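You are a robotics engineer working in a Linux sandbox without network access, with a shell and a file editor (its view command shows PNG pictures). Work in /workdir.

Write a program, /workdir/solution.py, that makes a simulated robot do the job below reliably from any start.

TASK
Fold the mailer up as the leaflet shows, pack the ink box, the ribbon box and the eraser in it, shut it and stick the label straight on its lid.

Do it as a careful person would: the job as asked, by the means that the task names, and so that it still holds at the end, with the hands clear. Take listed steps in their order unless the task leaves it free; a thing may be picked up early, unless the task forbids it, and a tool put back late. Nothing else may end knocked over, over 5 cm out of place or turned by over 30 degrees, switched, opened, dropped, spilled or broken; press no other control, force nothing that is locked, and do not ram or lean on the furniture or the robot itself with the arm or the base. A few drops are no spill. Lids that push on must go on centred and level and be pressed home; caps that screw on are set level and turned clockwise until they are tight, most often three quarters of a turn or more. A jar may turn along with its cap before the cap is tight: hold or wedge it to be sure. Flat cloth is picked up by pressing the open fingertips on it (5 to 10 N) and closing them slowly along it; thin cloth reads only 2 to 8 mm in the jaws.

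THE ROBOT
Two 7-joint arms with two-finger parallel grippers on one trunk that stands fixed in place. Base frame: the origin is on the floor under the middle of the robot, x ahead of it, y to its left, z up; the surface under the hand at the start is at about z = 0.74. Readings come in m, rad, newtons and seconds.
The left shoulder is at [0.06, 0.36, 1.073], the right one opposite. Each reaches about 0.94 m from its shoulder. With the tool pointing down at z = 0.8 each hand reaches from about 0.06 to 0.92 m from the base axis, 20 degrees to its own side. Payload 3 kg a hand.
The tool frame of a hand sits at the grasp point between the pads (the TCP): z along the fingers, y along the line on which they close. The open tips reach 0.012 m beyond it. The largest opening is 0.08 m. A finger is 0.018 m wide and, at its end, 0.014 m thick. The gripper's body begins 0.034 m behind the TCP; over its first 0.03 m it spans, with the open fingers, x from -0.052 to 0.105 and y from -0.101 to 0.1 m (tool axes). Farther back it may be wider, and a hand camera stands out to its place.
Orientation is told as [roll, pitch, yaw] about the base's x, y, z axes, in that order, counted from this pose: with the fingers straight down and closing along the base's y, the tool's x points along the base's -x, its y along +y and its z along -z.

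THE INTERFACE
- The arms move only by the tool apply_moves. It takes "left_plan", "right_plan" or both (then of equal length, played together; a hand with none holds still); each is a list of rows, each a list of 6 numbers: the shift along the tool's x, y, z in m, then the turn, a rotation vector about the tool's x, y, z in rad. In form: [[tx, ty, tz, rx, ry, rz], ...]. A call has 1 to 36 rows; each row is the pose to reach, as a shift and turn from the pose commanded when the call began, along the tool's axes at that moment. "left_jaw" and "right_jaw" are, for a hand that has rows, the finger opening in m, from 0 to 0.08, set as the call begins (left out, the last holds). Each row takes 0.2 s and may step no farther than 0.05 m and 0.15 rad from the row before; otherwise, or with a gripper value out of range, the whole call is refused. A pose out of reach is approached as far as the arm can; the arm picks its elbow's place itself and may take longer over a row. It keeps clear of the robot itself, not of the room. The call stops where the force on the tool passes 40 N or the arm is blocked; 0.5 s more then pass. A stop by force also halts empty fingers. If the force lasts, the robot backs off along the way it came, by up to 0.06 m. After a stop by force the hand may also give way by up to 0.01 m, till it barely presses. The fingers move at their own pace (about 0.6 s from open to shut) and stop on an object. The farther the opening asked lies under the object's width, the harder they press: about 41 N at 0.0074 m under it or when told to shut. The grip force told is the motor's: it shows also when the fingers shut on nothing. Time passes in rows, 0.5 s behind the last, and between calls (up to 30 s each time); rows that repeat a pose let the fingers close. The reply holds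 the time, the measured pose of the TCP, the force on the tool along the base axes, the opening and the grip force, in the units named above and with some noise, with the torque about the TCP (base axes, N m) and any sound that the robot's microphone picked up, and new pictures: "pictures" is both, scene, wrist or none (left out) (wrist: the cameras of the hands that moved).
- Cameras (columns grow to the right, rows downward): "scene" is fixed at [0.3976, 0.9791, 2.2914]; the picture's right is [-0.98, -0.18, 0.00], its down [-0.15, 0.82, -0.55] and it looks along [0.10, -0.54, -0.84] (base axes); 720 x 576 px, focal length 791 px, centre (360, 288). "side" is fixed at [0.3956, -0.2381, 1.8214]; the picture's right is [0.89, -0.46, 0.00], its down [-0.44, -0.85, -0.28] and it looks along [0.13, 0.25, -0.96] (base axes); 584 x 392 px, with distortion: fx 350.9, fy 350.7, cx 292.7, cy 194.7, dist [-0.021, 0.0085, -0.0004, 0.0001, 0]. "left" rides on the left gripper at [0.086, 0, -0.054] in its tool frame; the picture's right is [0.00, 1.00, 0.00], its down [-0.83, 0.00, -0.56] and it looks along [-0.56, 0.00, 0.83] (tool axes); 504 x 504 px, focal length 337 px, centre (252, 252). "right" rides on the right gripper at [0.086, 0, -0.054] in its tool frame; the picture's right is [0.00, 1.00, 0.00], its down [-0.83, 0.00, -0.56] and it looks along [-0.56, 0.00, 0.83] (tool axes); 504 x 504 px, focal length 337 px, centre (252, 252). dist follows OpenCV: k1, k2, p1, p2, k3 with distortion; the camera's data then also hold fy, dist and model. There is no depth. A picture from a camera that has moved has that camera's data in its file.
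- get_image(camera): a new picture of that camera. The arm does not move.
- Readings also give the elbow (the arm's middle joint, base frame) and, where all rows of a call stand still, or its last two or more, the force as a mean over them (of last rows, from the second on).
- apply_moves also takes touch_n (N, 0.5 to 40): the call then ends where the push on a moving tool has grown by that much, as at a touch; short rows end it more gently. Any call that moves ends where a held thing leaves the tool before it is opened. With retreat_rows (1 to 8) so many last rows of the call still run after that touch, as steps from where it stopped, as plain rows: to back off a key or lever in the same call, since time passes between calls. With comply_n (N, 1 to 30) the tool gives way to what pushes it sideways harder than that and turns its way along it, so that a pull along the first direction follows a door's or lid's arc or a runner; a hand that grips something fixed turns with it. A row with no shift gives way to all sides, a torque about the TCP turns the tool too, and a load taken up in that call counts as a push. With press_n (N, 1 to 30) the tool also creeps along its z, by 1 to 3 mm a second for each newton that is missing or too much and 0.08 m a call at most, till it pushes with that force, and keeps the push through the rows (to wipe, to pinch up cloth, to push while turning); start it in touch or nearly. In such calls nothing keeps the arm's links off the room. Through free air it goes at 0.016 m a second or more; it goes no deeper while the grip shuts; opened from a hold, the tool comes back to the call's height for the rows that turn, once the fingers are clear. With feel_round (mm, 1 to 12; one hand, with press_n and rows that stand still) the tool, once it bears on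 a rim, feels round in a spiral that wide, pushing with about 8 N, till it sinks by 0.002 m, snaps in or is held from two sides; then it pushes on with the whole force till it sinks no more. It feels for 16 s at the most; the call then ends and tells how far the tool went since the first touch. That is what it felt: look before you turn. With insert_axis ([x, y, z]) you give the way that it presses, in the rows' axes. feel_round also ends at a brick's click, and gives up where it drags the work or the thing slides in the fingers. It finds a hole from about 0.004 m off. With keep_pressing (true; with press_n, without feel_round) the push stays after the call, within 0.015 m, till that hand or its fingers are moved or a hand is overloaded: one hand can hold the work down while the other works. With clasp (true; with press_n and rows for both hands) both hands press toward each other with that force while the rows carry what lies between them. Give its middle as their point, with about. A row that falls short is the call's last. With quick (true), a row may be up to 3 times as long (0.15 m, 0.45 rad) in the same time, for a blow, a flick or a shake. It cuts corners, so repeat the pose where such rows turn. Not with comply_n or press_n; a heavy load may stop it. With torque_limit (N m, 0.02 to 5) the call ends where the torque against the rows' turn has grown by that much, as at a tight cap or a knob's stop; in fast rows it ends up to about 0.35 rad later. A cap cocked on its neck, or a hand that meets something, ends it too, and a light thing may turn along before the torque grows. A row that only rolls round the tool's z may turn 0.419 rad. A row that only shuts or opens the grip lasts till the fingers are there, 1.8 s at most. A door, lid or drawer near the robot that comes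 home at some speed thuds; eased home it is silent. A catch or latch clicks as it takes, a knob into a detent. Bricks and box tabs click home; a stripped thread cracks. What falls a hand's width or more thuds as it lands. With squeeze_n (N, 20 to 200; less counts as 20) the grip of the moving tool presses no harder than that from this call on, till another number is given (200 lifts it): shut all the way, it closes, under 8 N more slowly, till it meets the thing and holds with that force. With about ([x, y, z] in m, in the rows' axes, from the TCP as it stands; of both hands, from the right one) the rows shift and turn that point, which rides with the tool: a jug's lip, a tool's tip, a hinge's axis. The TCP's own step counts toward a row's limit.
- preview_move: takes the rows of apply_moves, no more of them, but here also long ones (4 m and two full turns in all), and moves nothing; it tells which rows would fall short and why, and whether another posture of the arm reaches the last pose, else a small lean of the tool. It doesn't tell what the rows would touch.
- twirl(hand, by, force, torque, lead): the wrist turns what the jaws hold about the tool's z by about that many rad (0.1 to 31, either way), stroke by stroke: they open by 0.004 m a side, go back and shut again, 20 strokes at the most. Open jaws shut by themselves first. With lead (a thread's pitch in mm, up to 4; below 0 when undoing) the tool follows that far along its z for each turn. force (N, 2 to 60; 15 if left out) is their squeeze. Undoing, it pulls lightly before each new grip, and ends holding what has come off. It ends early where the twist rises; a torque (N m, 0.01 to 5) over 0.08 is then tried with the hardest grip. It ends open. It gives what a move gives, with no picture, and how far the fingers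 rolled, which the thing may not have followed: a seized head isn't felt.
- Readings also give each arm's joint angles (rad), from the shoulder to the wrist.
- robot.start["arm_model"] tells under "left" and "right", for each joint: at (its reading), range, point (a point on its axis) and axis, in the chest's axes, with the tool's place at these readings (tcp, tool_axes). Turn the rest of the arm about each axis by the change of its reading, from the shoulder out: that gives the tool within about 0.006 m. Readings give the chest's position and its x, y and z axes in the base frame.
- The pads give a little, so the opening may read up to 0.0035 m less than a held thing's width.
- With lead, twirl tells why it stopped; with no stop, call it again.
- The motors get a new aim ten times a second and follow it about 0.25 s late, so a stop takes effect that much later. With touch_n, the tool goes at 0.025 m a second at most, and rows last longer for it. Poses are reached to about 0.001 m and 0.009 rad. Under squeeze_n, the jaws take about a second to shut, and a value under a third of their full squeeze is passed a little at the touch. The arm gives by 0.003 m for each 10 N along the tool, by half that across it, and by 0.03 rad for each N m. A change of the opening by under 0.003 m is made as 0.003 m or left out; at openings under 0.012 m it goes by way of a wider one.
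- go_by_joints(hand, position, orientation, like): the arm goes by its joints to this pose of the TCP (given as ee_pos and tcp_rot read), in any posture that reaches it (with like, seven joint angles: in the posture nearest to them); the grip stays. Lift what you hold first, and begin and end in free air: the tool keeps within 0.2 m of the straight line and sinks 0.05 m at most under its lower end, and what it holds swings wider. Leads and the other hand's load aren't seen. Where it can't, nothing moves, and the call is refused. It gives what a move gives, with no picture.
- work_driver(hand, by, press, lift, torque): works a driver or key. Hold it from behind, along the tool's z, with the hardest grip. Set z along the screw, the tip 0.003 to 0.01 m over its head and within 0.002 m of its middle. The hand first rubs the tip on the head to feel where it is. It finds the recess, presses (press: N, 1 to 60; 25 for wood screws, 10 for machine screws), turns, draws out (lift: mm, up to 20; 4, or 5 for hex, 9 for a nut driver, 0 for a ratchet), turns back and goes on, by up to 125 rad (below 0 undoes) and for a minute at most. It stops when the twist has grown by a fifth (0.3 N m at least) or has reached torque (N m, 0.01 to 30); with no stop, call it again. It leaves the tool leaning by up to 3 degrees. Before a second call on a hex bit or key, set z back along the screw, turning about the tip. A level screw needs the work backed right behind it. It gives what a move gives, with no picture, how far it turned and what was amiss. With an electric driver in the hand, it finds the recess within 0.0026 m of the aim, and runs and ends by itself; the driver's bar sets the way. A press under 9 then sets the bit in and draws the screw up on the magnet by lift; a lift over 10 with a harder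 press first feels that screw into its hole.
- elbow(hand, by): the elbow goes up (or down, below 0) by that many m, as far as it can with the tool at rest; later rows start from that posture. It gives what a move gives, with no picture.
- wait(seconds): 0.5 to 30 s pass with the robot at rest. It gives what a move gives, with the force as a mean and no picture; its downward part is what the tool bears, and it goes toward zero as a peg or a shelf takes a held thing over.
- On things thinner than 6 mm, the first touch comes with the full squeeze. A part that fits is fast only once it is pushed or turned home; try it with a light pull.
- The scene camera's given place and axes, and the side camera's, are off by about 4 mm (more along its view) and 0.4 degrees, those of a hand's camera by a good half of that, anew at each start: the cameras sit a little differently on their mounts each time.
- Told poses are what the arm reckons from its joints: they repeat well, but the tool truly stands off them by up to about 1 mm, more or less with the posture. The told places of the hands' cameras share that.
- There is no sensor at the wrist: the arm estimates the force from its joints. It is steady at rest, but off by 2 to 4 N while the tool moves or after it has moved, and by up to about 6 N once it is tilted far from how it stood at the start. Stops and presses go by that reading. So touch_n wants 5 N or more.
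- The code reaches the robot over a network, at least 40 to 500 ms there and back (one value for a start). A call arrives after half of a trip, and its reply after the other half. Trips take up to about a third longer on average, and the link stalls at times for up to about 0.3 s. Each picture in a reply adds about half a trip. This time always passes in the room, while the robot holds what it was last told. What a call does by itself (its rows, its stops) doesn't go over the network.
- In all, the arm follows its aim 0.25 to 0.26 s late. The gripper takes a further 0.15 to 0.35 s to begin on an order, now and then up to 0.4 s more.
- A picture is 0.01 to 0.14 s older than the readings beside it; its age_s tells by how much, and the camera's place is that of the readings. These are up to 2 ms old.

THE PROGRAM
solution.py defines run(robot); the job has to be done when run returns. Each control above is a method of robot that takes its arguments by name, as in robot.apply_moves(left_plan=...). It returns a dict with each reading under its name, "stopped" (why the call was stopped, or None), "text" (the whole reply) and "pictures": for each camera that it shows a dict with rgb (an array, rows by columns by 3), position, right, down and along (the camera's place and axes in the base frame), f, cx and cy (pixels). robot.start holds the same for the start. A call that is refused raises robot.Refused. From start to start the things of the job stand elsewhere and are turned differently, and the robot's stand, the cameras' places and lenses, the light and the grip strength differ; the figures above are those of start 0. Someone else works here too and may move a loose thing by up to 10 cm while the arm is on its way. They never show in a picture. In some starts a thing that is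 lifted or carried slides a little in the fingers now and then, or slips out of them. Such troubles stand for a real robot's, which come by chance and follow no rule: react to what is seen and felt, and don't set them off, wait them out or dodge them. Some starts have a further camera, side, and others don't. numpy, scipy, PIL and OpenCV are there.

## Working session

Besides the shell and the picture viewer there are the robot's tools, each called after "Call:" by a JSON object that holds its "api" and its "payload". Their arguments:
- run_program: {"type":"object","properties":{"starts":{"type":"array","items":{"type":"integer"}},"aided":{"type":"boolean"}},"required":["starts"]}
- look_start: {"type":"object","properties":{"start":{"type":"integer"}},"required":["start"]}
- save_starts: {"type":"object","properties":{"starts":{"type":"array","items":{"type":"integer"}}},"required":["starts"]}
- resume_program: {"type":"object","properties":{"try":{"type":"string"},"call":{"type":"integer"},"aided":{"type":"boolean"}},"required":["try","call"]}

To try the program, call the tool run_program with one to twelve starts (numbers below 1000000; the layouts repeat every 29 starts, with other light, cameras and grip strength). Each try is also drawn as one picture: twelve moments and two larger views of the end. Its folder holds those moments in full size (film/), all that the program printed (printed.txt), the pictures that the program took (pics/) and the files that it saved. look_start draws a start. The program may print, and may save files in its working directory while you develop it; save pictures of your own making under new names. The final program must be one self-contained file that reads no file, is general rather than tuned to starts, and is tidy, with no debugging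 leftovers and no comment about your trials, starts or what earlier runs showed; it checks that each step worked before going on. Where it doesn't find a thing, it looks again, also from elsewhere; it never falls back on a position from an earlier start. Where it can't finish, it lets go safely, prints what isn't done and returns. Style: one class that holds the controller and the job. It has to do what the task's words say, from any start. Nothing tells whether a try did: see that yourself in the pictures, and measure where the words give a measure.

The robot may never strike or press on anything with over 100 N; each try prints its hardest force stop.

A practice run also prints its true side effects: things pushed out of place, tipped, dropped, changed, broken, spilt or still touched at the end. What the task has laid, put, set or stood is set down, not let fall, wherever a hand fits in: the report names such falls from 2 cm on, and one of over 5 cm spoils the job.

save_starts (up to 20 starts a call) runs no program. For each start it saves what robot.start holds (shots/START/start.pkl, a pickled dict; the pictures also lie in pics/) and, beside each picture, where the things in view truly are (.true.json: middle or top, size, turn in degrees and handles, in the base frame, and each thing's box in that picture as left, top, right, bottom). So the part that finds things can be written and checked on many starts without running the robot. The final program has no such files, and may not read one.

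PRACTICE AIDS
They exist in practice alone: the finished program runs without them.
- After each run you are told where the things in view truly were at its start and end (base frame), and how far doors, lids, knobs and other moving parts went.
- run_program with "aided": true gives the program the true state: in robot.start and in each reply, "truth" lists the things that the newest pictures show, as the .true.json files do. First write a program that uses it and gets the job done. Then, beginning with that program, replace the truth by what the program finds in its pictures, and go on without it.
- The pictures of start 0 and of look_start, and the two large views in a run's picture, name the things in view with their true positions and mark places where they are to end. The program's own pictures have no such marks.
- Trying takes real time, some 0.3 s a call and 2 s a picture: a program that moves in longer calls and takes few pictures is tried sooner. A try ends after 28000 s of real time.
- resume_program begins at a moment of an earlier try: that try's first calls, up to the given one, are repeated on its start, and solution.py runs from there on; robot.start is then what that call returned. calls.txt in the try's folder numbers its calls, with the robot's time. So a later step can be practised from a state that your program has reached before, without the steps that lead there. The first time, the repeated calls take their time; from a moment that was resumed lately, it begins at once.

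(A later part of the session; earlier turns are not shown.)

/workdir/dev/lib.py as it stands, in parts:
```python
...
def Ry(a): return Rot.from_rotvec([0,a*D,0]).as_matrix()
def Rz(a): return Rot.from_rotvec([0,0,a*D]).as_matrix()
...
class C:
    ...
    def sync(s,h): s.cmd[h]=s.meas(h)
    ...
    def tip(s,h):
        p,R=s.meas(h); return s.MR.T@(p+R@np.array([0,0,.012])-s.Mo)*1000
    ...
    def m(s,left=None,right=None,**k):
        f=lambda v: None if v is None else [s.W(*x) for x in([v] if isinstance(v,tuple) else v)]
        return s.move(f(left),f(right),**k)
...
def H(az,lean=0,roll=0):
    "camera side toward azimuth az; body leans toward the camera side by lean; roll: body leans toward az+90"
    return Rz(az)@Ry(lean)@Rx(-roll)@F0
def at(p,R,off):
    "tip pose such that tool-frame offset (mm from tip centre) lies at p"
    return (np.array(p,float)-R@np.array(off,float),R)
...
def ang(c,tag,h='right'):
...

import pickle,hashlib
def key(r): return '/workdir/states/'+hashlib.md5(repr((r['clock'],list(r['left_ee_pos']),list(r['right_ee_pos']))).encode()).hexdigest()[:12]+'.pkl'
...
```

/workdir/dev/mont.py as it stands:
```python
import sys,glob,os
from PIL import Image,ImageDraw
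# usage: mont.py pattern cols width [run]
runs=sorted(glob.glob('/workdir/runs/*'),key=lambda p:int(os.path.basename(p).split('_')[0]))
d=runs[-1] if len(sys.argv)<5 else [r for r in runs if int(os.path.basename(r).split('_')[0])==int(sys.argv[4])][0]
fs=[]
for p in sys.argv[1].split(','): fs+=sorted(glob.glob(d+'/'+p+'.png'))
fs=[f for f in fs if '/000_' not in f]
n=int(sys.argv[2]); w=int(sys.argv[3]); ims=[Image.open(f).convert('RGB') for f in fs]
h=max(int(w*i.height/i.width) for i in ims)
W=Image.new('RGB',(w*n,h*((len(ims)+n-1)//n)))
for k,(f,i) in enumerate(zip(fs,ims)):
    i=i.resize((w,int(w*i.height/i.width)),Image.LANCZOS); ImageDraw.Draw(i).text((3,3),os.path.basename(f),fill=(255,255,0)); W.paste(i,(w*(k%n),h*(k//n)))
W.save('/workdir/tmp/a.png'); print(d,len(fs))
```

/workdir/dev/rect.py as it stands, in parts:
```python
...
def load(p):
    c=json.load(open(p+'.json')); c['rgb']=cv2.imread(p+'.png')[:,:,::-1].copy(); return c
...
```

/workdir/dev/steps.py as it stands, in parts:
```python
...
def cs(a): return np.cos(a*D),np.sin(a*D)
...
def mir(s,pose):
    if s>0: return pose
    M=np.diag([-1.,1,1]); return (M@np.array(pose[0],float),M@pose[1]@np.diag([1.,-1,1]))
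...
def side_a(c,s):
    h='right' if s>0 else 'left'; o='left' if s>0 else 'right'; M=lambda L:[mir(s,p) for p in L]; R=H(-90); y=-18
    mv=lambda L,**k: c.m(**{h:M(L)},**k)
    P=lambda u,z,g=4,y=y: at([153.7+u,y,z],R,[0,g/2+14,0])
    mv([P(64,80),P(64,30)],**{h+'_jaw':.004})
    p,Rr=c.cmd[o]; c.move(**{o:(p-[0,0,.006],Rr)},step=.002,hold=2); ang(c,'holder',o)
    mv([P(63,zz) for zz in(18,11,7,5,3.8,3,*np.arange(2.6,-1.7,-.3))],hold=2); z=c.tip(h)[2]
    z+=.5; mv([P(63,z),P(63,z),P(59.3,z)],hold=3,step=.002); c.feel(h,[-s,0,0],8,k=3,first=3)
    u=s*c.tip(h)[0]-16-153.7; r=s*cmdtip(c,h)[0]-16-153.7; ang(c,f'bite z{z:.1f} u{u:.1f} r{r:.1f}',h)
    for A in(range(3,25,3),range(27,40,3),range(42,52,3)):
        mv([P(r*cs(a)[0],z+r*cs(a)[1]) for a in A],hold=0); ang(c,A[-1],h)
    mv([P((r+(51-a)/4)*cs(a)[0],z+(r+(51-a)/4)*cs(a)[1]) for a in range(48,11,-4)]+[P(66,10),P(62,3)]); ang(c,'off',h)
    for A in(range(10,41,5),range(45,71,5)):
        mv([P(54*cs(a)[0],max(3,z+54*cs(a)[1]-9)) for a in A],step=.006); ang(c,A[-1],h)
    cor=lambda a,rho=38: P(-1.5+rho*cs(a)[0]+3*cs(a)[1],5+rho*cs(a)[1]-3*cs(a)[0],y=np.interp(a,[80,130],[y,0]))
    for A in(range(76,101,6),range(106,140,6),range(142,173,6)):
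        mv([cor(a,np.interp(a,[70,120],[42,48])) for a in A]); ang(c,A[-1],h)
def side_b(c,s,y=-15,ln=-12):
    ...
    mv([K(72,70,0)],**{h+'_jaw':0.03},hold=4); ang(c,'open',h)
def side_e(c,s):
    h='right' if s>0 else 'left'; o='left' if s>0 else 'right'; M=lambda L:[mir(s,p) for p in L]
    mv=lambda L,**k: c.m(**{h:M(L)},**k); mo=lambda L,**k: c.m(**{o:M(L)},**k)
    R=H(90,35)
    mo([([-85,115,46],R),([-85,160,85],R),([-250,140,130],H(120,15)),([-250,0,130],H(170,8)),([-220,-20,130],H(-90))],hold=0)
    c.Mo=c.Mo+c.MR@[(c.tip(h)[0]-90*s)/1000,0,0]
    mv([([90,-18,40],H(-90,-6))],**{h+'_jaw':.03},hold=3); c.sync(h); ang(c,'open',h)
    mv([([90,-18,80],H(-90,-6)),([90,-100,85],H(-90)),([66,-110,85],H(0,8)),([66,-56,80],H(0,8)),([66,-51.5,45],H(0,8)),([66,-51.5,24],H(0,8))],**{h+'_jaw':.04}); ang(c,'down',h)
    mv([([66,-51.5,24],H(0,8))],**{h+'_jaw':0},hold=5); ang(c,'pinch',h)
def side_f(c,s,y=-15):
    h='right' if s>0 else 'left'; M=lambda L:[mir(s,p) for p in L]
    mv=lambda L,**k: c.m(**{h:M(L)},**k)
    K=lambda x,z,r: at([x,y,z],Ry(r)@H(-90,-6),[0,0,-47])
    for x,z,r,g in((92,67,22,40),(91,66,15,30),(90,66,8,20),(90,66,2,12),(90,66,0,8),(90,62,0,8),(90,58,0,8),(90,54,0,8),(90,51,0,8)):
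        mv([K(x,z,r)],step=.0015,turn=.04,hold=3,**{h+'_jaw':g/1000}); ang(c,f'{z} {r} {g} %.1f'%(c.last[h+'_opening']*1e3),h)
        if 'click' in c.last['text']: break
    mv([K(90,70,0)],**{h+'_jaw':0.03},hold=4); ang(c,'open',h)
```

Call:
{"api": "resume_program", "payload": {"try": "057_start16", "call": 143, "aided": true}}

```text
start 16: the program ran to its end; ended at 410 s after 43 calls; force stops 0; side effects: mo box front is still touched; mo box left dust is still touched; picture: runs/059_start16/film.png
truly, at the start (base frame, m): mailer middle [0.454, -0.014, 0.741], turned -85.0 degrees; ink box middle [0.584, 0.256, 0.749], turned -146.0 degrees; mailer inside top [0.458, -0.014, 0.743], turned -85.0 degrees; ribbon box middle [0.611, 0.391, 0.748], turned 67.0 degrees; eraser middle [0.57, -0.343, 0.748], turned -16.0 degrees; label middle [0.652, -0.262, 0.799], turned -79.0 degrees; label feeder middle [0.689, -0.254, 0.775], turned -79.0 degrees; mailer right lid wing middle [0.621, -0.103, 0.741], turned to 0.0 degrees (shut 90.0, open 0.0); mailer right back ear middle [0.542, -0.12, 0.741], turned to 0.0 degrees (shut 90.0, open 0.0); mailer right inner wall middle [0.469, -0.198, 0.741], turned to -0.0 degrees (shut 90.0, open 0.0); mailer left lid wing middle [0.604, 0.101, 0.741], turned to 0.0 degrees (shut 90.0, open 0.0); mailer right wall top middle [0.467, -0.168, 0.741], turned to -0.0 degrees (shut 90.0, open 0.0); leaflet middle [0.882, -0.057, 0.873], turned -95.0 degrees; mailer left back ear middle [0.523, 0.104, 0.741], turned to 0.0 degrees (shut 90.0, open 0.0); mailer right outer wall middle [0.464, -0.136, 0.741], turned to -0.0 degrees (shut 90.0, open 0.0); mailer left inner wall middle [0.439, 0.17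, 0.741], turned to -0.0 degrees (shut 90.0, open 0.0)
truly, at the end (base frame, m): mailer middle [0.458, -0.005, 0.742], turned -86.0 degrees; ink box middle [0.584, 0.256, 0.749], turned -146.0 degrees; mailer inside top [0.462, -0.005, 0.743], turned -86.0 degrees; ribbon box middle [0.611, 0.391, 0.748], turned 67.0 degrees; eraser middle [0.57, -0.343, 0.748], turned -16.0 degrees; label middle [0.652, -0.262, 0.799], turned -79.0 degrees; mailer left front ear middle [0.421, 0.09, 0.77], turned to 69.2 degrees (shut 90.0, open 0.0); mailer left outer wall middle [0.45, 0.116, 0.742], turned to 0.5 degrees (shut 90.0, open 0.0); mailer front wall middle [0.406, -0.009, 0.77], turned to 88.7 degrees (shut 90.0, open 0.0); mailer right inner wall middle [0.464, -0.092, 0.773], turned to 101.3 degrees (shut 90.0, open 0.0); mailer left back ear middle [0.485, 0.093, 0.771], turned to 74.2 degrees (shut 90.0, open 0.0); mailer right outer wall middle [0.465, -0.099, 0.771], turned to 89.6 degrees (shut 90.0, open 0.0); mailer right wall top middle [0.465, -0.095, 0.8], turned to 77.8 degrees (shut 90.0, open 0.0); mailer left wall top middle [0.448, 0.148, 0.742], turned to 1.1 degrees (shut 90.0, open 0.0); mailer left inner wall middle [0.446, 0.179, 0.744], turned to 1.2 degrees (shut 90.0, open 0.0); mailer left lid wing middle [0.492, 0.076, 0.849], turned to 99.9 degrees (shut 90.0, open 0.0)
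truly, parts that move: mailer right lid wing turns from 90 (shut) to 0 (open) degrees: 0 at the start, 0 to 0 on the way, -0 at the end; mailer right back ear turns from 90 (shut) to 0 (open) degrees: 0 at the start, 0 to 89.9 on the way, 89.4 at the end; mailer right inner wall turns from 90 (shut) to 0 (open) degrees: -0 at the start, -0 to 101.3 on the way, 101.3 at the end; mailer left lid wing turns from 90 (shut) to 0 (open) degrees: 0 at the start, 0 to 99.9 on the way, 99.9 at the end; mailer right wall top turns from 90 (shut) to 0 (open) degrees: -0 at the start, -0 to 91.3 on the way, 77.8 at the end; mailer left back ear turns from 90 (shut) to 0 (open) degrees: 0 at the start, 0 to 74.3 on the way, 74.2 at the end; mailer right outer wall turns from 90 (shut) to 0 (open) degrees: -0 at the start, -0 to 89.9 on the way, 89.6 at the end; mailer left inner wall turns from 90 (shut) to 0 (open) degrees: -0 at the start, -0 to 1.3 on the way, 1.2 at the end
  q 0.4 0.2 0.2 ez 1.35
[20] 70 [-189  -17   43] [ 0 -1 -1] M(9,1,1 y-84 t0) F=90 Lfe=76 Li=1 Lo=1 Lt=1 Rbe=89 Rfe=89 Ri=90 Ro=90 Rt=90  q 0.4 0.2 0.3 ez 1.36
[21] 100 [-162  -11   50] [0 0 0] M(9,1,1 y-84 t0) F=90 Lfe=76 Li=1 Lo=1 Lt=1 Rbe=89 Rfe=89 Ri=90 Ro=90 Rt=90  q 0.3 0.3 0.4 ez 1.36
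[22] 136 [-136    0   40] [-2  0  2] M(9,1,1 y-84 t0) F=90 Lbe=74 Lfe=76 Li=1 Lt=1 Rfe=89 Ri=90 Ro=90 Rt=90  q 0.4 0.3 0.4 ez 1.35
[23] 172 [-123    1   16] [-7 -1  5] M(14,7,1 y-89 t0) F=89 Lbe=74 Lfe=76 Li=1 Lt=1 Rfe=89 Ri=90 Ro=90 Rt=90  q 0.4 0.2 0.3 ez 1.33
[27] 76 [-103  -14   84] [ 0 -2 -2] M(10,3,4 y-86 t2) F=89 Lbe=74 Lfe=76 Lw=85 Rbe=89 Rfe=89 Ri=90 Ro=90 Rt=90  q 0.1 0.8 0.6 ez 1.35
[29] seat [-117  -14   45] [ 0 -2  0] M(9,1,1 y-84 t0) F=90 Lbe=74 Lfe=76 Li=1 Lt=1 Rfe=89 Ri=90 Ro=90 Rt=90  q 1.4 0.7 -0.8 ez 1.34
[30] 88 [-62 -14  73] [ 0 -3  0] M(10,2,2 y-85 t0) F=90 Lbe=74 Lfe=76 Lw=82 Rbe=89 Rfe=89 Ri=90 Ro=90 Rt=90  q 1.3 0.7 -0.6 ez 1.35
[32] seat [-73 -14  31] [ 1 -4  4] M(10,2,1 y-85 t0) F=90 Lbe=74 Lfe=76 Lt=1 Lw=78 Rfe=89 Ri=90 Ro=90 Rt=90  q 1.4 0.4 -0.6 ez 1.33
[33] 67 22 40 39.8 [-74 -19  26] [-1 -5  7] M(10,2,1 y-85 t0) F=90 Lbe=74 Lfe=77 Lt=1 Lw=82 Rfe=89 Ri=90 Ro=90 Rt=90  q 1.4 0.4 -0.5 ez 1.33
[34] 66 15 30 30.0 [-79 -19  23] [-2 -6  7] M(11,3,1 y-86 t0) F=90 Lbe=74 Lfe=77 Lt=1 Rbe=89 Rfe=89 Ri=90 Ro=90 Rt=90  q 1.2 0.3 -0.3 ez 1.33
[35] 66 8 20 19.9 [-83 -19  23] [ 0 -7  9] M(11,4,1 y-87 t0) F=89 Lbe=74 Lfe=77 Lt=1 Rbe=89 Rfe=89 Ri=90 Ro=90 Rt=89  q 0.9 0.4 -0.0 ez 1.33
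[36] 66 2 12 12.1 [-87 -19  22] [-1 -7  8] M(11,6,1 y-88 t0) F=89 Lbe=74 Lfe=74 Lt=1 Rbe=89 Rfe=89 Ri=90 Ro=90 Rt=89  q 0.7 0.4 0.2 ez 1.33
[37] 66 0 8 9.0 [-88 -19  23] [ 2 -6 10] M(11,6,1 y-88 t0) F=89 Lbe=74 Lfe=69 Lt=1 Rbe=89 Rfe=89 Ri=90 Ro=90 Rt=89  q 0.7 0.4 0.2 ez 1.33
(left the tool)
[39] 62 0 8 9.0 [-88 -19  21] [  2 -10  18] M(11,6,2 y-87 t0) F=88 Lbe=74 Lfe=70 Lt=1 Rbe=90 Rfe=89 Ri=95 Ro=90 Rt=85  q 0.7 0.4 0.2 ez 1.32
[40] 58 0 8 8.2 [-87 -19  20] [ 2 -9 26] M(11,7,2 y-87 t0) F=87 Lbe=74 Lfe=72 Lt=1 Rbe=90 Rfe=89 Ri=98 Ro=90 Rt=81  q 0.7 0.4 0.2 ez 1.33
[41] 54 0 8 8.6 [-87 -20  15] [  3 -11  24] M(11,7,2 y-87 t1) F=87 Lbe=74 Lfe=71 Lt=1 Rbe=90 Rfe=89 Ri=100 Ro=90 Rt=79  q 0.7 0.4 0.2 ez 1.32
[42] 51 0 8 8.6 [-88 -19  11] [  1 -10  20] M(11,7,2 y-88 t1) F=88 Lbe=74 Lfe=70 Lt=1 Rbe=90 Rfe=89 Ri=101 Ro=90 Rt=78  q 0.7 0.4 0.2 ez 1.32
[43] open [-91 -20  23] [ 0 -4  2] M(10,4,2 y-86 t0) F=89 Lbe=74 Lfe=69 Lt=1 Rbe=89 Rfe=89 Ri=101 Ro=90 Rt=78  q 0.6 0.5 0.2 ez 1.33
```

```bash
cd /workdir && head -18 runs/059_start16/printed.txt | cut -c1-200; python dev/mont.py 'film/0[1-9]*' 3 420
```

```text
[3] open [ 90 -19  28] [-1  1  0] M(6,9,2 y-80 t0) B=87 F=88 Rbe=89 Rfe=89 Ri=89 Ro=90 Rt=90 lid=12  q -0.1 0.5 0.5 ez 1.33
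[4] down [ 66 -51  24] [0 1 0] M(6,9,1 y-80 t0) B=88 F=88 Rbe=89 Rfe=89 Ri=89 Ro=90 Rt=90  q -0.1 0.1 -1.0 ez 1.33
[5] pinch [ 66 -52  24] [1 0 0] M(9,-1,2 y-84 t0) B=87 F=89 Rbe=89 Rfe=89 Ri=90 Ro=90 Rt=90 lid=11  q -0.1 0.1 -1.0 ez 1.33
[7] holder [ 66 -51  23] [ 3 -3 12] M(9,-1,1 y-84 t0) B=87 F=90 Rbe=89 Rfe=89 Ri=90 Ro=90 Rt=90  q -0.1 0.1 -1.0 ez 1.33
[14] bite z0.7 u51.5 r49.1 [-221  -18    0] [-9  2  2] M(9,0,1 y-84 t0) B=87 F=90 Rbe=89 Rfe=89 Ri=90 Ro=90 Rt=90  q 0.5 0.1 0.1 ez 1.34
[15] 24 [-214  -17   21] [ 0 -1 -1] M(10,1,1 y-84 t0) B=87 F=90 Li=1 Lo=1 Lt=1 Rbe=89 Rfe=89 Ri=90 Ro=90 Rt=90  q 0.5 0.1 0.1 ez 1.35
[16] 39 [-208  -18   31] [ 1  2 -2] M(9,1,1 y-84 t0) B=87 F=90 Li=1 Lo=1 Lt=1 Rbe=89 Rfe=89 Ri=90 Ro=90 Rt=90  q 0.4 0.2 0.2 ez 1.36
[17] 51 [-201  -18   39] [ 1 -3  1] M(9,1,1 y-84 t0) F=90 Lfe=76 Li=1 Lo=1 Lt=1 Rbe=89 Rfe=89 Ri=90 Ro=90 Rt=90  q 0.4 0.2 0.2 ez 1.36
[18] off [-231  -18    3] [ 1 -1  0] M(9,1,1 y-84 t0) B=87 F=90 Li=1 Lo=1 Lt=1 Rbe=89 Rfe=89 Ri=90 Ro=90 Rt=90  q 0.5 0.1 0.0 ez 1.34
[19] 40 [-211  -17   26] [ 0 -1  0] M(9,1,1 y-84 t0) B=87 F=90 Li=1 Lo=1 Lt=1 Rbe=89 Rfe=89 Ri=90 Ro=90 Rt=90  q 0.4 0.2 0.2 ez 1.35
[20] 70 [-189  -17   43] [ 0 -1 -1] M(9,1,1 y-84 t0) F=90 Lfe=76 Li=1 Lo=1 Lt=1 Rbe=89 Rfe=89 Ri=90 Ro=90 Rt=90  q 0.4 0.2 0.3 ez 1.36
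[21] 100 [-162  -11   50] [0 0 0] M(9,1,1 y-84 t0) F=90 Lfe=76 Li=1 Lo=1 Lt=1 Rbe=89 Rfe=89 Ri=90 Ro=90 Rt=90  q 0.3 0.3 0.4 ez 1.36
[22] 136 [-136    0   40] [-2  0  2] M(9,1,1 y-84 t0) F=90 Lbe=74 Lfe=76 Li=1 Lt=1 Rfe=89 Ri=90 Ro=90 Rt=90  q 0.4 0.3 0.4 ez 1.35
[23] 172 [-123    1   16] [-7 -1  5] M(14,7,1 y-89 t0) F=89 Lbe=74 Lfe=76 Li=1 Lt=1 Rfe=89 Ri=90 Ro=90 Rt=90  q 0.4 0.2 0.3 ez 1.33
[27] 76 [-103  -14   84] [ 0 -2 -2] M(10,3,4 y-86 t2) F=89 Lbe=74 Lfe=76 Lw=85 Rbe=89 Rfe=89 Ri=90 Ro=90 Rt=90  q 0.1 0.8 0.6 ez 1.35
[29] seat [-117  -14   45] [ 0 -2  0] M(9,1,1 y-84 t0) F=90 Lbe=74 Lfe=76 Li=1 Lt=1 Rfe=89 Ri=90 Ro=90 Rt=90  q 1.4 0.7 -0.8 ez 1.34
[30] 88 [-62 -14  73] [ 0 -3  0] M(10,2,2 y-85 t0) F=90 Lbe=74 Lfe=76 Lw=82 Rbe=89 Rfe=89 Ri=90 Ro=90 Rt=90  q 1.3 0.7 -0.6 ez 1.35
[32] seat [-73 -14  31] [ 1 -4  4] M(10,2,1 y-85 t0) F=90 Lbe=74 Lfe=76 Lt=1 Lw=78 Rfe=89 Ri=90 Ro=90 Rt=90  q 1.4 0.4 -0.6 ez 1.33
/workdir/runs/059_start16 9
```

View /workdir/tmp/a.png

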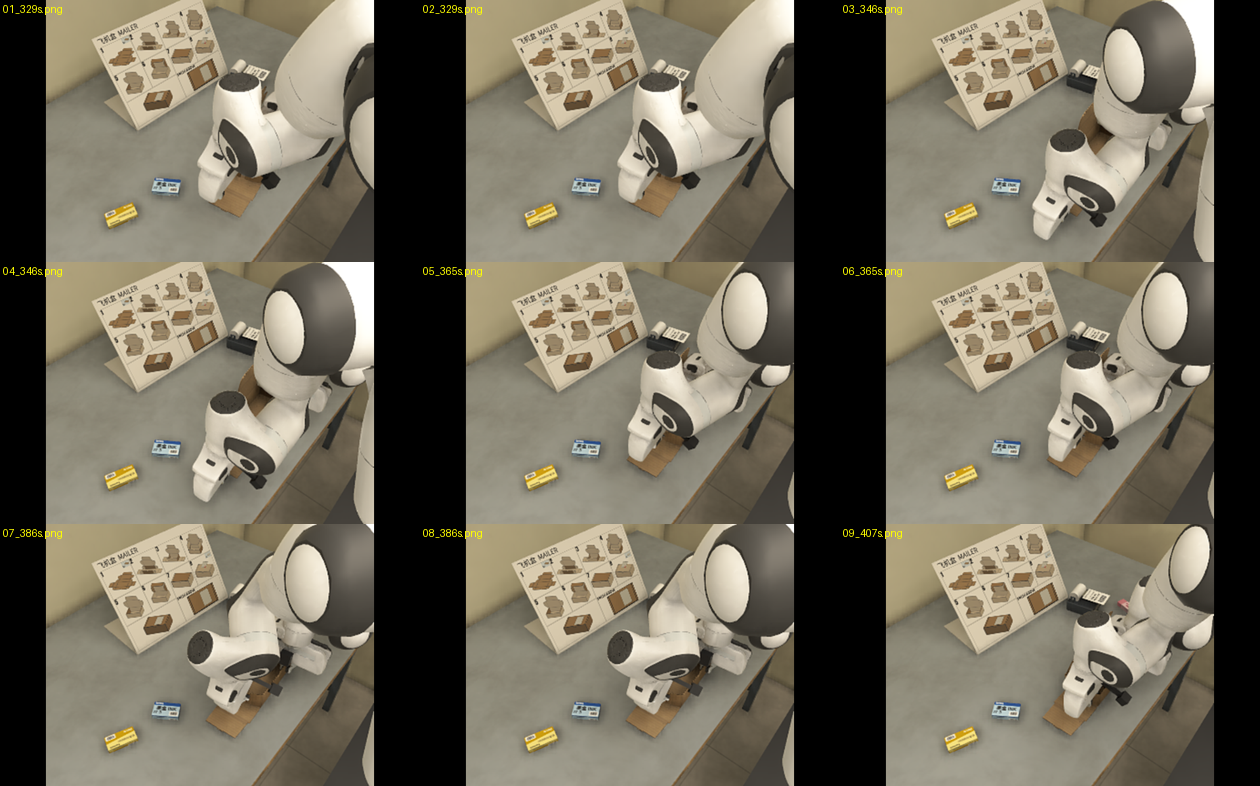

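```bash
cd /workdir && python - <<'E'
s=open('/workdir/dev/steps.py').read()
a=s.index('def side_e'); b=s.index('def side_f')
s=s[:a]+'''def side_e(c,s):
    h='right' if s>0 else 'left'; o='left' if s>0 else 'right'; M=lambda L:[mir(s,p) for p in L]
    mv=lambda L,**k: c.m(**{h:M(L)},**k); mo=lambda L,**k: c.m(**{o:M(L)},**k)
    R=H(90,35)
    c.Mo=c.Mo+c.MR@[(c.tip(h)[0]-90*s)/1000,0,0]
    mo([([-85,115,46],R),([-85,160,85],R),([-220,140,190],H(130,15)),([-200,-15,190],H(180,0)),([-60,-15,190],H(180,0))],**{o+'_jaw':0}); ang(c,'front of lid',o)
    L=lambda a,r=125: ([-60,53+r*cs(a)[1]-16*cs(a)[0],58+r*cs(a)[0]],H(180,0))
    mo([L(a) for a in range(-10,41,10)]); ang(c,40,o)
    mo([L(a) for a in range(50,81,10)]); ang(c,80,o)
    mo([L(a) for a in range(70,-1,-20)]+[([-220,0,190],H(180))]); ang(c,'rel',o)
    mv([([90,-18,16],H(-90,-6))],**{h+'_jaw':.03},hold=4)
    mv([([90,-18,40],H(-90,-6))],hold=1); c.sync(h); ang(c,'open',h)
    mv([([90,-18,80],H(-90,-6)),([66,-51.5,80],H(0,8)),([66,-51.5,45],H(0,8)),([66,-51.5,24],H(0,8))],**{h+'_jaw':.04}); ang(c,'down',h)
    mv([([66,-51.5,24],H(0,8))],**{h+'_jaw':0},hold=5); ang(c,'pinch',h)
    mo([([-220,-20,130],H(-90))])
'''+s[b:]
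s=s.replace("R=H(-90); y=-18","R=H(-90); y=-22")
open('/workdir/dev/steps.py','w').write(s)
E
cat > solution.py <<'E'
import sys; sys.path.insert(0,'/workdir/dev')
from steps import *
def run(robot):
    c=C(robot); c.Mo=np.array([.4548,-.0145,.74]); c.MR=Rz(-84.4)
    side_e(c,1); side_a(c,-1)
E
```

```text
(no output)
```

Call:
{"api": "resume_program", "payload": {"try": "057_start16", "call": 143, "aided": true}}

```text
start 16: the program ran to its end; ended at 373 s after 24 calls; force stops 0; side effects: mo box front is still touched; mo box left inner is still touched; mo box left front ear is still touched; picture: runs/060_start16/film.png
truly, at the start (base frame, m): mailer middle [0.454, -0.014, 0.741], turned -85.0 degrees; ink box middle [0.584, 0.256, 0.749], turned -146.0 degrees; mailer inside top [0.458, -0.014, 0.743], turned -85.0 degrees; ribbon box middle [0.611, 0.391, 0.748], turned 67.0 degrees; eraser middle [0.57, -0.343, 0.748], turned -16.0 degrees; label middle [0.652, -0.262, 0.799], turned -79.0 degrees; label feeder middle [0.689, -0.254, 0.775], turned -79.0 degrees; mailer right lid wing middle [0.621, -0.103, 0.741], turned to 0.0 degrees (shut 90.0, open 0.0); mailer right back ear middle [0.542, -0.12, 0.741], turned to 0.0 degrees (shut 90.0, open 0.0); mailer right inner wall middle [0.469, -0.198, 0.741], turned to -0.0 degrees (shut 90.0, open 0.0); mailer left lid wing middle [0.604, 0.101, 0.741], turned to 0.0 degrees (shut 90.0, open 0.0); mailer right wall top middle [0.467, -0.168, 0.741], turned to -0.0 degrees (shut 90.0, open 0.0); leaflet middle [0.882, -0.057, 0.873], turned -95.0 degrees; mailer left back ear middle [0.523, 0.104, 0.741], turned to 0.0 degrees (shut 90.0, open 0.0); mailer right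 outer wall middle [0.464, -0.136, 0.741], turned to -0.0 degrees (shut 90.0, open 0.0); mailer left inner wall middle [0.439, 0.17, 0.741], turned to -0.0 degrees (shut 90.0, open 0.0)
truly, at the end (base frame, m): mailer middle [0.456, 0.003, 0.742], turned -86.0 degrees; ink box middle [0.584, 0.256, 0.749], turned -146.0 degrees; mailer inside top [0.46, 0.004, 0.743], turned -86.0 degrees; ribbon box middle [0.611, 0.391, 0.748], turned 67.0 degrees; eraser middle [0.57, -0.343, 0.748], turned -16.0 degrees; label middle [0.652, -0.262, 0.799], turned -79.0 degrees; mailer left inner wall middle [0.446, 0.133, 0.749], turned to 154.6 degrees (shut 90.0, open 0.0); mailer left outer wall middle [0.447, 0.125, 0.742], turned to 0.4 degrees (shut 90.0, open 0.0); mailer left front ear middle [0.42, 0.094, 0.769], turned to 81.5 degrees (shut 90.0, open 0.0); mailer left wall top middle [0.445, 0.157, 0.743], turned to 14.1 degrees (shut 90.0, open 0.0); mailer left back ear middle [0.479, 0.099, 0.769], turned to 79.9 degrees (shut 90.0, open 0.0); mailer right outer wall middle [0.463, -0.09, 0.77], turned to 89.5 degrees (shut 90.0, open 0.0); mailer right wall top middle [0.463, -0.087, 0.799], turned to 90.1 degrees (shut 90.0, open 0.0); mailer front wall middle [0.405, 0.0, 0.77], turned to 89.9 degrees (shut 90.0, open 0.0); mailer left lid wing middle [0.533, 0.112, 0.838], turned to -0.0 degrees (shut 90.0, open 0.0); mailer back wall middle [0.509, 0.007, 0.77], turned to 87.9 degrees (shut 90.0, open 0.0)
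truly, parts that move: mailer right lid wing turns from 90 (shut) to 0 (open) degrees: 0 at the start, 0 to 0 on the way, -0 at the end; mailer right back ear turns from 90 (shut) to 0 (open) degrees: 0 at the start, 0 to 89.8 on the way, 89.4 at the end; mailer right inner wall turns from 90 (shut) to 0 (open) degrees: -0 at the start, -0 to 97.9 on the way, 89.2 at the end; mailer left lid wing turns from 90 (shut) to 0 (open) degrees: 0 at the start, 0 to 0 on the way, -0 at the end; mailer right wall top turns from 90 (shut) to 0 (open) degrees: -0 at the start, -0 to 91.6 on the way, 90.1 at the end; mailer left back ear turns from 90 (shut) to 0 (open) degrees: 0 at the start, 0 to 79.9 on the way, 79.9 at the end; mailer right outer wall turns from 90 (shut) to 0 (open) degrees: -0 at the start, -0 to 90.3 on the way, 89.5 at the end; mailer left inner wall turns from 90 (shut) to 0 (open) degrees: -0 at the start, -0 to 154.6 on the way, 154.6 at the end
[1] front of lid [-60 -15 190] [ 1 -1  0] M(-1,3,2 y-85 t0) B=87 F=88 Rbe=89 Rfe=89 Ri=89 Ro=90 Rt=91  q -0.0 0.7 -0.8 ez 1.39
[2] 40 [-60 121 154] [ 2 -1  1] M(-1,4,1 y-85 t0) B=84 F=88 Rbe=89 Rfe=89 Ri=89 Ro=90 Rt=91 lid=-32 tuck=-2  q 0.2 0.7 -1.1 ez 1.34
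[3] 80 [-61 174  80] [ 1 -1  2] M(-1,4,1 y-85 t0) B=84 F=88 Rbe=89 Rfe=89 Ri=89 Ro=90 Rt=91 lid=-74 tuck=-2  q 0.3 0.7 -1.2 ez 1.29
[4] rel [-220    0  190] [ 1 -2  1] M(-1,4,2 y-85 t0) B=88 F=88 Rbe=90 Rfe=90 Ri=89 Ro=90 Rt=92 lid=-38  q -0.2 0.7 -0.9 ez 1.4
[6] open [ 90 -19  28] [ 0 -1 -1] M(0,3,1 y-85 t0) B=88 F=88 Rbe=89 Rfe=89 Ri=89 Ro=90 Rt=90 lid=-37  q -0.1 0.5 0.5 ez 1.33
[7] down [ 67 -52  24] [0 2 0] M(0,3,1 y-85 t0) B=88 F=88 Lfe=76 Rbe=89 Rfe=89 Ri=89 Ro=90 Rt=90 lid=-37  q -0.3 0.1 -0.9 ez 1.33
[8] pinch [ 67 -52  24] [-1  1  1] M(-0,-1,2 y-84 t0) B=88 F=90 Lfe=76 Rbe=89 Rfe=89 Ri=89 Ro=90 Rt=90 lid=-37  q -0.3 0.1 -0.9 ez 1.33
[11] holder [ 66 -50  24] [ 2 -3 17] M(-1,0,2 y-84 t0) B=88 F=90 Rbe=89 Rfe=89 Ri=89 Ro=90 Rt=90  q -0.3 0.1 -0.8 ez 1.33
[15] bite z0.8 u58.1 r55.1 [-228  -22    0] [-9 -1  1] M(-1,1,2 y-84 t0) B=88 F=90 Rbe=89 Rfe=89 Ri=89 Ro=90 Rt=90  q 0.5 0.1 0.1 ez 1.34
[16] 24 [-223  -22   24] [-7 -2  1] M(-0,1,2 y-84 t0) B=88 F=90 Li=12 Lt=12 Rbe=89 Rfe=89 Ri=89 Ro=90 Rt=90  q 0.4 0.1 0.2 ez 1.35
[17] 39 [-215  -21   36] [-9 -1  4] M(-0,1,2 y-84 t0) F=90 Lfe=76 Li=24 Lt=15 Rbe=89 Rfe=89 Ri=89 Ro=90 Rt=90  q 0.3 0.2 0.2 ez 1.36
[18] 51 [-206  -21   45] [-8 -1  7] M(-0,1,2 y-84 t0) F=90 Lfe=76 Li=42 Lt=11 Rbe=89 Rfe=89 Ri=89 Ro=90 Rt=90  q 0.3 0.2 0.3 ez 1.36
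[19] off [-232  -22    3] [ 0 -1  0] M(-0,1,2 y-84 t0) B=88 F=90 Li=18 Rbe=89 Rfe=89 Ri=89 Ro=90 Rt=90  q 0.5 0.1 0.1 ez 1.34
[20] 40 [-212  -22   27] [-2 -1  2] M(-0,1,2 y-84 t0) F=90 Lfe=76 Li=36 Lo=2 Lt=9 Rbe=89 Rfe=89 Ri=89 Ro=90 Rt=90  q 0.4 0.1 0.2 ez 1.35
[21] 70 [-188  -22   43] [-1 -3  1] M(-0,1,2 y-84 t0) F=90 Lfe=76 Li=59 Lo=3 Lt=13 Rbe=89 Rfe=89 Ri=89 Ro=90 Rt=90  q 0.3 0.2 0.3 ez 1.36
[22] 100 [-164  -13   50] [-1 -3  1] M(1,3,2 y-86 t0) F=90 Lfe=76 Li=85 Lo=8 Lt=11 Rbe=89 Rfe=89 Ri=89 Ro=90 Rt=90  q 0.3 0.3 0.4 ez 1.36
[23] 136 [-136    0   40] [-2 -2  1] M(1,4,2 y-86 t0) F=90 Lbe=74 Lfe=76 Li=126 Lo=5 Lt=10 Rfe=89 Ri=89 Ro=90 Rt=90  q 0.3 0.3 0.4 ez 1.35
[24] 172 [-121    1   15] [ 0 -1  2] M(1,3,2 y-86 t0) F=90 Lbe=80 Lfe=82 Li=155 Lt=14 Rfe=89 Ri=89 Ro=90 Rt=90  q 0.4 0.2 0.4 ez 1.33
```

```bash
cd /workdir && cat > solution.py <<'E'
import sys; sys.path.insert(0,'/workdir/dev')
from steps import *
def run(robot):
    c=C(robot); c.load()
    side_b(c,-1); side_f(c,-1)
E
```

```text
(no output)
```

Call:
{"api": "resume_program", "payload": {"try": "060_start16", "call": 167, "aided": true}}

```text
start 16: the program crashed; ended at 373 s after 0 calls; force stops 0; side effects: mo box front is still touched; mo box left inner is still touched; mo box left front ear is still touched; picture: runs/061_start16/film.png
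truly, at the start (base frame, m): mailer middle [0.454, -0.014, 0.741], turned -85.0 degrees; ink box middle [0.584, 0.256, 0.749], turned -146.0 degrees; mailer inside top [0.458, -0.014, 0.743], turned -85.0 degrees; ribbon box middle [0.611, 0.391, 0.748], turned 67.0 degrees; eraser middle [0.57, -0.343, 0.748], turned -16.0 degrees; label middle [0.652, -0.262, 0.799], turned -79.0 degrees; label feeder middle [0.689, -0.254, 0.775], turned -79.0 degrees; mailer right lid wing middle [0.621, -0.103, 0.741], turned to 0.0 degrees (shut 90.0, open 0.0); mailer right back ear middle [0.542, -0.12, 0.741], turned to 0.0 degrees (shut 90.0, open 0.0); mailer right inner wall middle [0.469, -0.198, 0.741], turned to -0.0 degrees (shut 90.0, open 0.0); mailer left lid wing middle [0.604, 0.101, 0.741], turned to 0.0 degrees (shut 90.0, open 0.0); mailer right wall top middle [0.467, -0.168, 0.741], turned to -0.0 degrees (shut 90.0, open 0.0); leaflet middle [0.882, -0.057, 0.873], turned -95.0 degrees; mailer left back ear middle [0.523, 0.104, 0.741], turned to 0.0 degrees (shut 90.0, open 0.0); mailer right outer wall middle [0.464, -0.136, 0.741], turned to -0.0 degrees (shut 90.0, open 0.0); mailer left inner wall middle [0.439, 0.17, 0.741], turned to -0.0 degrees (shut 90.0, open 0.0)
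truly, at the end (base frame, m): mailer middle [0.456, 0.003, 0.742], turned -86.0 degrees; ink box middle [0.584, 0.256, 0.749], turned -146.0 degrees; mailer inside top [0.46, 0.004, 0.743], turned -86.0 degrees; ribbon box middle [0.611, 0.391, 0.748], turned 67.0 degrees; eraser middle [0.57, -0.343, 0.748], turned -16.0 degrees; label middle [0.652, -0.262, 0.799], turned -79.0 degrees; mailer left inner wall middle [0.446, 0.133, 0.749], turned to 154.6 degrees (shut 90.0, open 0.0); mailer left outer wall middle [0.447, 0.125, 0.742], turned to 0.4 degrees (shut 90.0, open 0.0); mailer left front ear middle [0.42, 0.094, 0.769], turned to 81.5 degrees (shut 90.0, open 0.0); mailer left wall top middle [0.445, 0.157, 0.743], turned to 14.1 degrees (shut 90.0, open 0.0); mailer left back ear middle [0.479, 0.099, 0.769], turned to 79.9 degrees (shut 90.0, open 0.0); mailer right outer wall middle [0.463, -0.09, 0.77], turned to 89.5 degrees (shut 90.0, open 0.0); mailer right wall top middle [0.463, -0.087, 0.799], turned to 90.1 degrees (shut 90.0, open 0.0); mailer front wall middle [0.405, 0.0, 0.77], turned to 89.9 degrees (shut 90.0, open 0.0); mailer left lid wing middle [0.533, 0.112, 0.838], turned to -0.0 degrees (shut 90.0, open 0.0); mailer back wall middle [0.509, 0.007, 0.77], turned to 87.9 degrees (shut 90.0, open 0.0)
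truly, parts that move: mailer right lid wing turns from 90 (shut) to 0 (open) degrees: 0 at the start, 0 to 0 on the way, -0 at the end; mailer right back ear turns from 90 (shut) to 0 (open) degrees: 0 at the start, 0 to 89.8 on the way, 89.4 at the end; mailer right inner wall turns from 90 (shut) to 0 (open) degrees: -0 at the start, -0 to 97.9 on the way, 89.2 at the end; mailer left lid wing turns from 90 (shut) to 0 (open) degrees: 0 at the start, 0 to 0 on the way, -0 at the end; mailer right wall top turns from 90 (shut) to 0 (open) degrees: -0 at the start, -0 to 91.6 on the way, 90.1 at the end; mailer left back ear turns from 90 (shut) to 0 (open) degrees: 0 at the start, 0 to 79.9 on the way, 79.9 at the end; mailer right outer wall turns from 90 (shut) to 0 (open) degrees: -0 at the start, -0 to 90.3 on the way, 89.5 at the end; mailer left inner wall turns from 90 (shut) to 0 (open) degrees: -0 at the start, -0 to 154.6 on the way, 154.6 at the end
Traceback (most recent call last):
  File "solution.py", line 4, in run
    c=C(robot); c.load()
                ~~~~~~^^
  File "/workdir/dev/lib.py", line 180, in _load
    s.cmd,s.jaw,s.Mo,s.MR=pickle.load(open(key(s.last),'rb'))
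                                      ~~~~^^^^^^^^^^^^^^^^^^
FileNotFoundError: [Errno 2] No such file or directory: '/workdir/states/3bdd2e6a41dd.pkl'
```

```bash
cd /workdir && ls -t states | head -3; ls states | wc -l; tail -2 runs/060_start16/calls.txt; python - <<'E'
s=open('/workdir/dev/lib.py').read()
a=s.index('import pickle,hashlib')
s=s[:a]+'''import pickle,glob
_mv=C.move
def _move(s,*a,**k):
    r=_mv(s,*a,**k); pickle.dump((s.last['clock'],s.cmd,s.jaw,s.Mo,s.MR),open('states.pkl','ab')); return r
C.move=_move
def _load(s,run):
    f=open(glob.glob('/workdir/runs/%03d_*/states.pkl'%run)[0],'rb'); L=[]
    while f.peek(1): L.append(pickle.load(f))
    t,s.cmd,s.jaw,s.Mo,s.MR=min(L,key=lambda x:abs(x[0]-s.last['clock'])); print('state',t,s.last['clock'])
C.load=_load
'''
open('/workdir/dev/lib.py','w').write(s)
import glob,os,pickle
f=max(glob.glob('/workdir/states/*'),key=os.path.getmtime)
pickle.dump((373,*pickle.load(open(f,'rb'))),open('/workdir/runs/060_start16/states.pkl','wb'))
E
rm -r states; sed -i 's/c.load()/c.load(60)/' solution.py
```

```text
9ed1a11a1cfe.pkl
0a2212e85745.pkl
9063c664edaa.pkl
65
166 370.9 s apply_moves
167 372.9 s apply_moves
```

Call:
{"api": "resume_program", "payload": {"try": "060_start16", "call": 167, "aided": true}}

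```text
start 16: the program ran to its end; ended at 416 s after 20 calls; force stops 0; side effects: mo box front is still touched; mo box left inner is still touched; picture: runs/062_start16/film.png
truly, at the start (base frame, m): mailer middle [0.454, -0.014, 0.741], turned -85.0 degrees; ink box middle [0.584, 0.256, 0.749], turned -146.0 degrees; mailer inside top [0.458, -0.014, 0.743], turned -85.0 degrees; ribbon box middle [0.611, 0.391, 0.748], turned 67.0 degrees; eraser middle [0.57, -0.343, 0.748], turned -16.0 degrees; label middle [0.652, -0.262, 0.799], turned -79.0 degrees; label feeder middle [0.689, -0.254, 0.775], turned -79.0 degrees; mailer right lid wing middle [0.621, -0.103, 0.741], turned to 0.0 degrees (shut 90.0, open 0.0); mailer right back ear middle [0.542, -0.12, 0.741], turned to 0.0 degrees (shut 90.0, open 0.0); mailer right inner wall middle [0.469, -0.198, 0.741], turned to -0.0 degrees (shut 90.0, open 0.0); mailer left lid wing middle [0.604, 0.101, 0.741], turned to 0.0 degrees (shut 90.0, open 0.0); mailer right wall top middle [0.467, -0.168, 0.741], turned to -0.0 degrees (shut 90.0, open 0.0); leaflet middle [0.882, -0.057, 0.873], turned -95.0 degrees; mailer left back ear middle [0.523, 0.104, 0.741], turned to 0.0 degrees (shut 90.0, open 0.0); mailer right outer wall middle [0.464, -0.136, 0.741], turned to -0.0 degrees (shut 90.0, open 0.0); mailer left inner wall middle [0.439, 0.17, 0.741], turned to -0.0 degrees (shut 90.0, open 0.0)
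truly, at the end (base frame, m): mailer middle [0.455, 0.004, 0.742], turned -85.0 degrees; ink box middle [0.584, 0.256, 0.749], turned -146.0 degrees; mailer inside top [0.459, 0.004, 0.743], turned -85.0 degrees; ribbon box middle [0.611, 0.391, 0.748], turned 67.0 degrees; eraser middle [0.57, -0.343, 0.748], turned -16.0 degrees; label middle [0.652, -0.262, 0.799], turned -79.0 degrees; mailer left front ear middle [0.417, 0.091, 0.769], turned to 89.4 degrees (shut 90.0, open 0.0); mailer left outer wall middle [0.446, 0.097, 0.77], turned to 89.2 degrees (shut 90.0, open 0.0); mailer left inner wall middle [0.447, 0.084, 0.776], turned to 111.0 degrees (shut 90.0, open 0.0); mailer left wall top middle [0.446, 0.094, 0.801], turned to 53.9 degrees (shut 90.0, open 0.0); mailer left back ear middle [0.476, 0.096, 0.769], turned to 89.4 degrees (shut 90.0, open 0.0); mailer right inner wall middle [0.463, -0.082, 0.771], turned to 89.4 degrees (shut 90.0, open 0.0); mailer right outer wall middle [0.464, -0.09, 0.77], turned to 89.5 degrees (shut 90.0, open 0.0); mailer right wall top middle [0.464, -0.086, 0.799], turned to 89.9 degrees (shut 90.0, open 0.0); mailer front wall middle [0.404, -0.001, 0.77], turned to 89.7 degrees (shut 90.0, open 0.0); mailer back wall middle [0.507, 0.009, 0.77], turned to 88.0 degrees (shut 90.0, open 0.0)
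truly, parts that move: mailer right lid wing turns from 90 (shut) to 0 (open) degrees: 0 at the start, 0 to 0 on the way, 0 at the end; mailer right back ear turns from 90 (shut) to 0 (open) degrees: 0 at the start, 0 to 0 on the way, 0 at the end; mailer right inner wall turns from 90 (shut) to 0 (open) degrees: -0 at the start, -0 to 89.4 on the way, 89.4 at the end; mailer left lid wing turns from 90 (shut) to 0 (open) degrees: 0 at the start, 0 to 0 on the way, -0 at the end; mailer right wall top turns from 90 (shut) to 0 (open) degrees: -0 at the start, -0 to 90.1 on the way, 89.9 at the end; mailer left back ear turns from 90 (shut) to 0 (open) degrees: 0 at the start, 0 to 90.1 on the way, 89.4 at the end; mailer right outer wall turns from 90 (shut) to 0 (open) degrees: -0 at the start, -0 to 89.5 on the way, 89.5 at the end; mailer left inner wall turns from 90 (shut) to 0 (open) degrees: -0 at the start, -0 to 154.6 on the way, 111 at the end
state 373 372.9
[4] 76 [-104  -14   83] [ 1 -1 -2] M(0,3,2 y-85 t0) F=90 Lbe=88 Lfe=88 Li=30 Lo=76 Lt=-2 Ri=89 Ro=90 Rt=90  q 0.1 0.8 0.7 ez 1.35
[6] seat [-117  -14   46] [ 0 -3  0] M(-1,3,2 y-85 t0) F=90 Lbe=81 Lfe=84 Li=77 Lo=35 Lt=1 Ri=89 Ro=90 Rt=90  q 1.4 0.7 -0.8 ez 1.34
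[7] 88 [-63 -14  73] [-2 -3  0] M(-1,2,2 y-85 t0) F=90 Lbe=90 Lfe=90 Li=77 Lo=90 Lt=2 Ri=89 Ro=90 Rt=90  q 1.3 0.7 -0.6 ez 1.35
[9] seat [-74 -14  31] [-2 -1  1] M(0,3,2 y-85 t0) B=88 F=90 Lbe=89 Lfe=89 Li=120 Lo=89 Lt=4 Ri=89 Ro=90 Rt=90  q 1.3 0.4 -0.5 ez 1.33
[10] 67 22 40 38.6 [-76 -18  25] [-5  1  4] M(1,2,1 y-85 t0) B=88 F=90 Lbe=90 Lfe=90 Li=131 Lo=90 Lt=6 Ri=89 Ro=90 Rt=90  q 1.3 0.4 -0.5 ez 1.33
(left the tool)
[12] 66 15 30 28.9 [-80 -19  22] [-2 -1  6] M(1,2,1 y-85 t0) B=88 F=90 Lbe=90 Lfe=90 Li=140 Lo=90 Lt=9 Ri=89 Ro=90 Rt=90  q 1.1 0.4 -0.3 ez 1.33
[13] 66 8 20 21.1 [-83 -19  21] [2 0 2] M(1,2,1 y-85 t0) B=88 F=90 Lbe=90 Lfe=90 Li=134 Lo=90 Lt=27 Ri=89 Ro=90 Rt=90  q 0.9 0.4 -0.0 ez 1.33
[14] 66 2 12 14.4 [-88 -19  20] [ 4 -1  1] M(0,2,2 y-84 t0) B=88 F=90 Lbe=90 Lfe=90 Li=128 Lo=90 Lt=43 Ri=89 Ro=90 Rt=90  q 0.7 0.4 0.2 ez 1.33
[15] 66 0 8 10.5 [-89 -20  20] [ 3 -1  0] M(0,2,2 y-84 t0) B=88 F=90 Lbe=90 Lfe=90 Li=123 Lo=90 Lt=53 Ri=89 Ro=90 Rt=90  q 0.6 0.4 0.2 ez 1.32
[16] 62 0 8 10.1 [-89 -19  19] [ 1 -2 10] M(0,2,2 y-85 t0) B=88 F=90 Lbe=90 Lfe=90 Li=121 Lo=90 Lt=57 Ri=89 Ro=90 Rt=90  q 0.6 0.4 0.2 ez 1.32
[17] 58 0 8 9.7 [-89 -19  18] [-1 -4 19] M(0,2,2 y-85 t0) B=88 F=90 Lbe=90 Lfe=90 Li=120 Lo=90 Lt=59 Ri=89 Ro=90 Rt=90  q 0.6 0.4 0.2 ez 1.32
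[18] 54 0 8 10.5 [-89 -18  17] [-2 -6 29] M(0,2,2 y-85 t0) B=88 F=90 Lbe=90 Lfe=90 Li=108 Lo=90 Lt=70 Ri=89 Ro=90 Rt=90  q 0.6 0.4 0.2 ez 1.32
[19] 51 0 8 10.5 [-89 -18  17] [-4 -8 37] M(0,2,2 y-85 t0) B=88 F=90 Lbe=90 Lfe=90 Li=108 Lo=90 Lt=70 Ri=89 Ro=90 Rt=90  q 0.6 0.4 0.2 ez 1.32
[20] open [-90 -20  23] [3 0 0] M(0,2,2 y-85 t0) B=88 F=90 Lbe=89 Lfe=89 Li=111 Lo=89 Lt=54 Ri=89 Ro=90 Rt=90  q 0.6 0.4 0.2 ez 1.33
```

```bash
cd /workdir && cat > solution.py <<'E'
import sys; sys.path.insert(0,'/workdir/dev')
from steps import *
def run(robot):
    c=C(robot); c.load(62); s=-1; y=-15
    h='left'; M=lambda L:[mir(s,p) for p in L]
    mv=lambda L,**k: c.m(**{h:M(L)},**k)
    K=lambda x,z,r: at([x,y,z],Ry(r)@H(-90,-6),[0,0,-47])
    def pr(t):
        a=[c.now['mailer left '+n]['now'] for n in('outer wall','wall top','inner wall')]
        print(t,np.round(c.F(h)),'o%.1f g%.0f'%(c.last[h+'_opening']*1e3,c.last[h+'_grasp_force']),np.round(a,1),round(sum(a),1),'click' in c.last['text'])
    pr('0')
    for x,z,r,g in((90,70,0,30),(90,66,0,16),(90,66,0,0),(90,62,0,0),(90,59,0,0),(90,57,0,0),(90,55,0,0),(90,53,0,0),(90,58,0,0),(90,58,-3,0),(90,58,-6,0),(90,55,-6,0)):
        mv([K(x,z,r)],step=.0015,turn=.04,hold=3,**{h+'_jaw':g/1000}); pr(f'{z} {r} {g}')
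        if 'click' in c.last['text']: break
    mv([K(90,66,0)],**{h+'_jaw':0.03},hold=4); pr('open')
E
```

```text
(no output)
```

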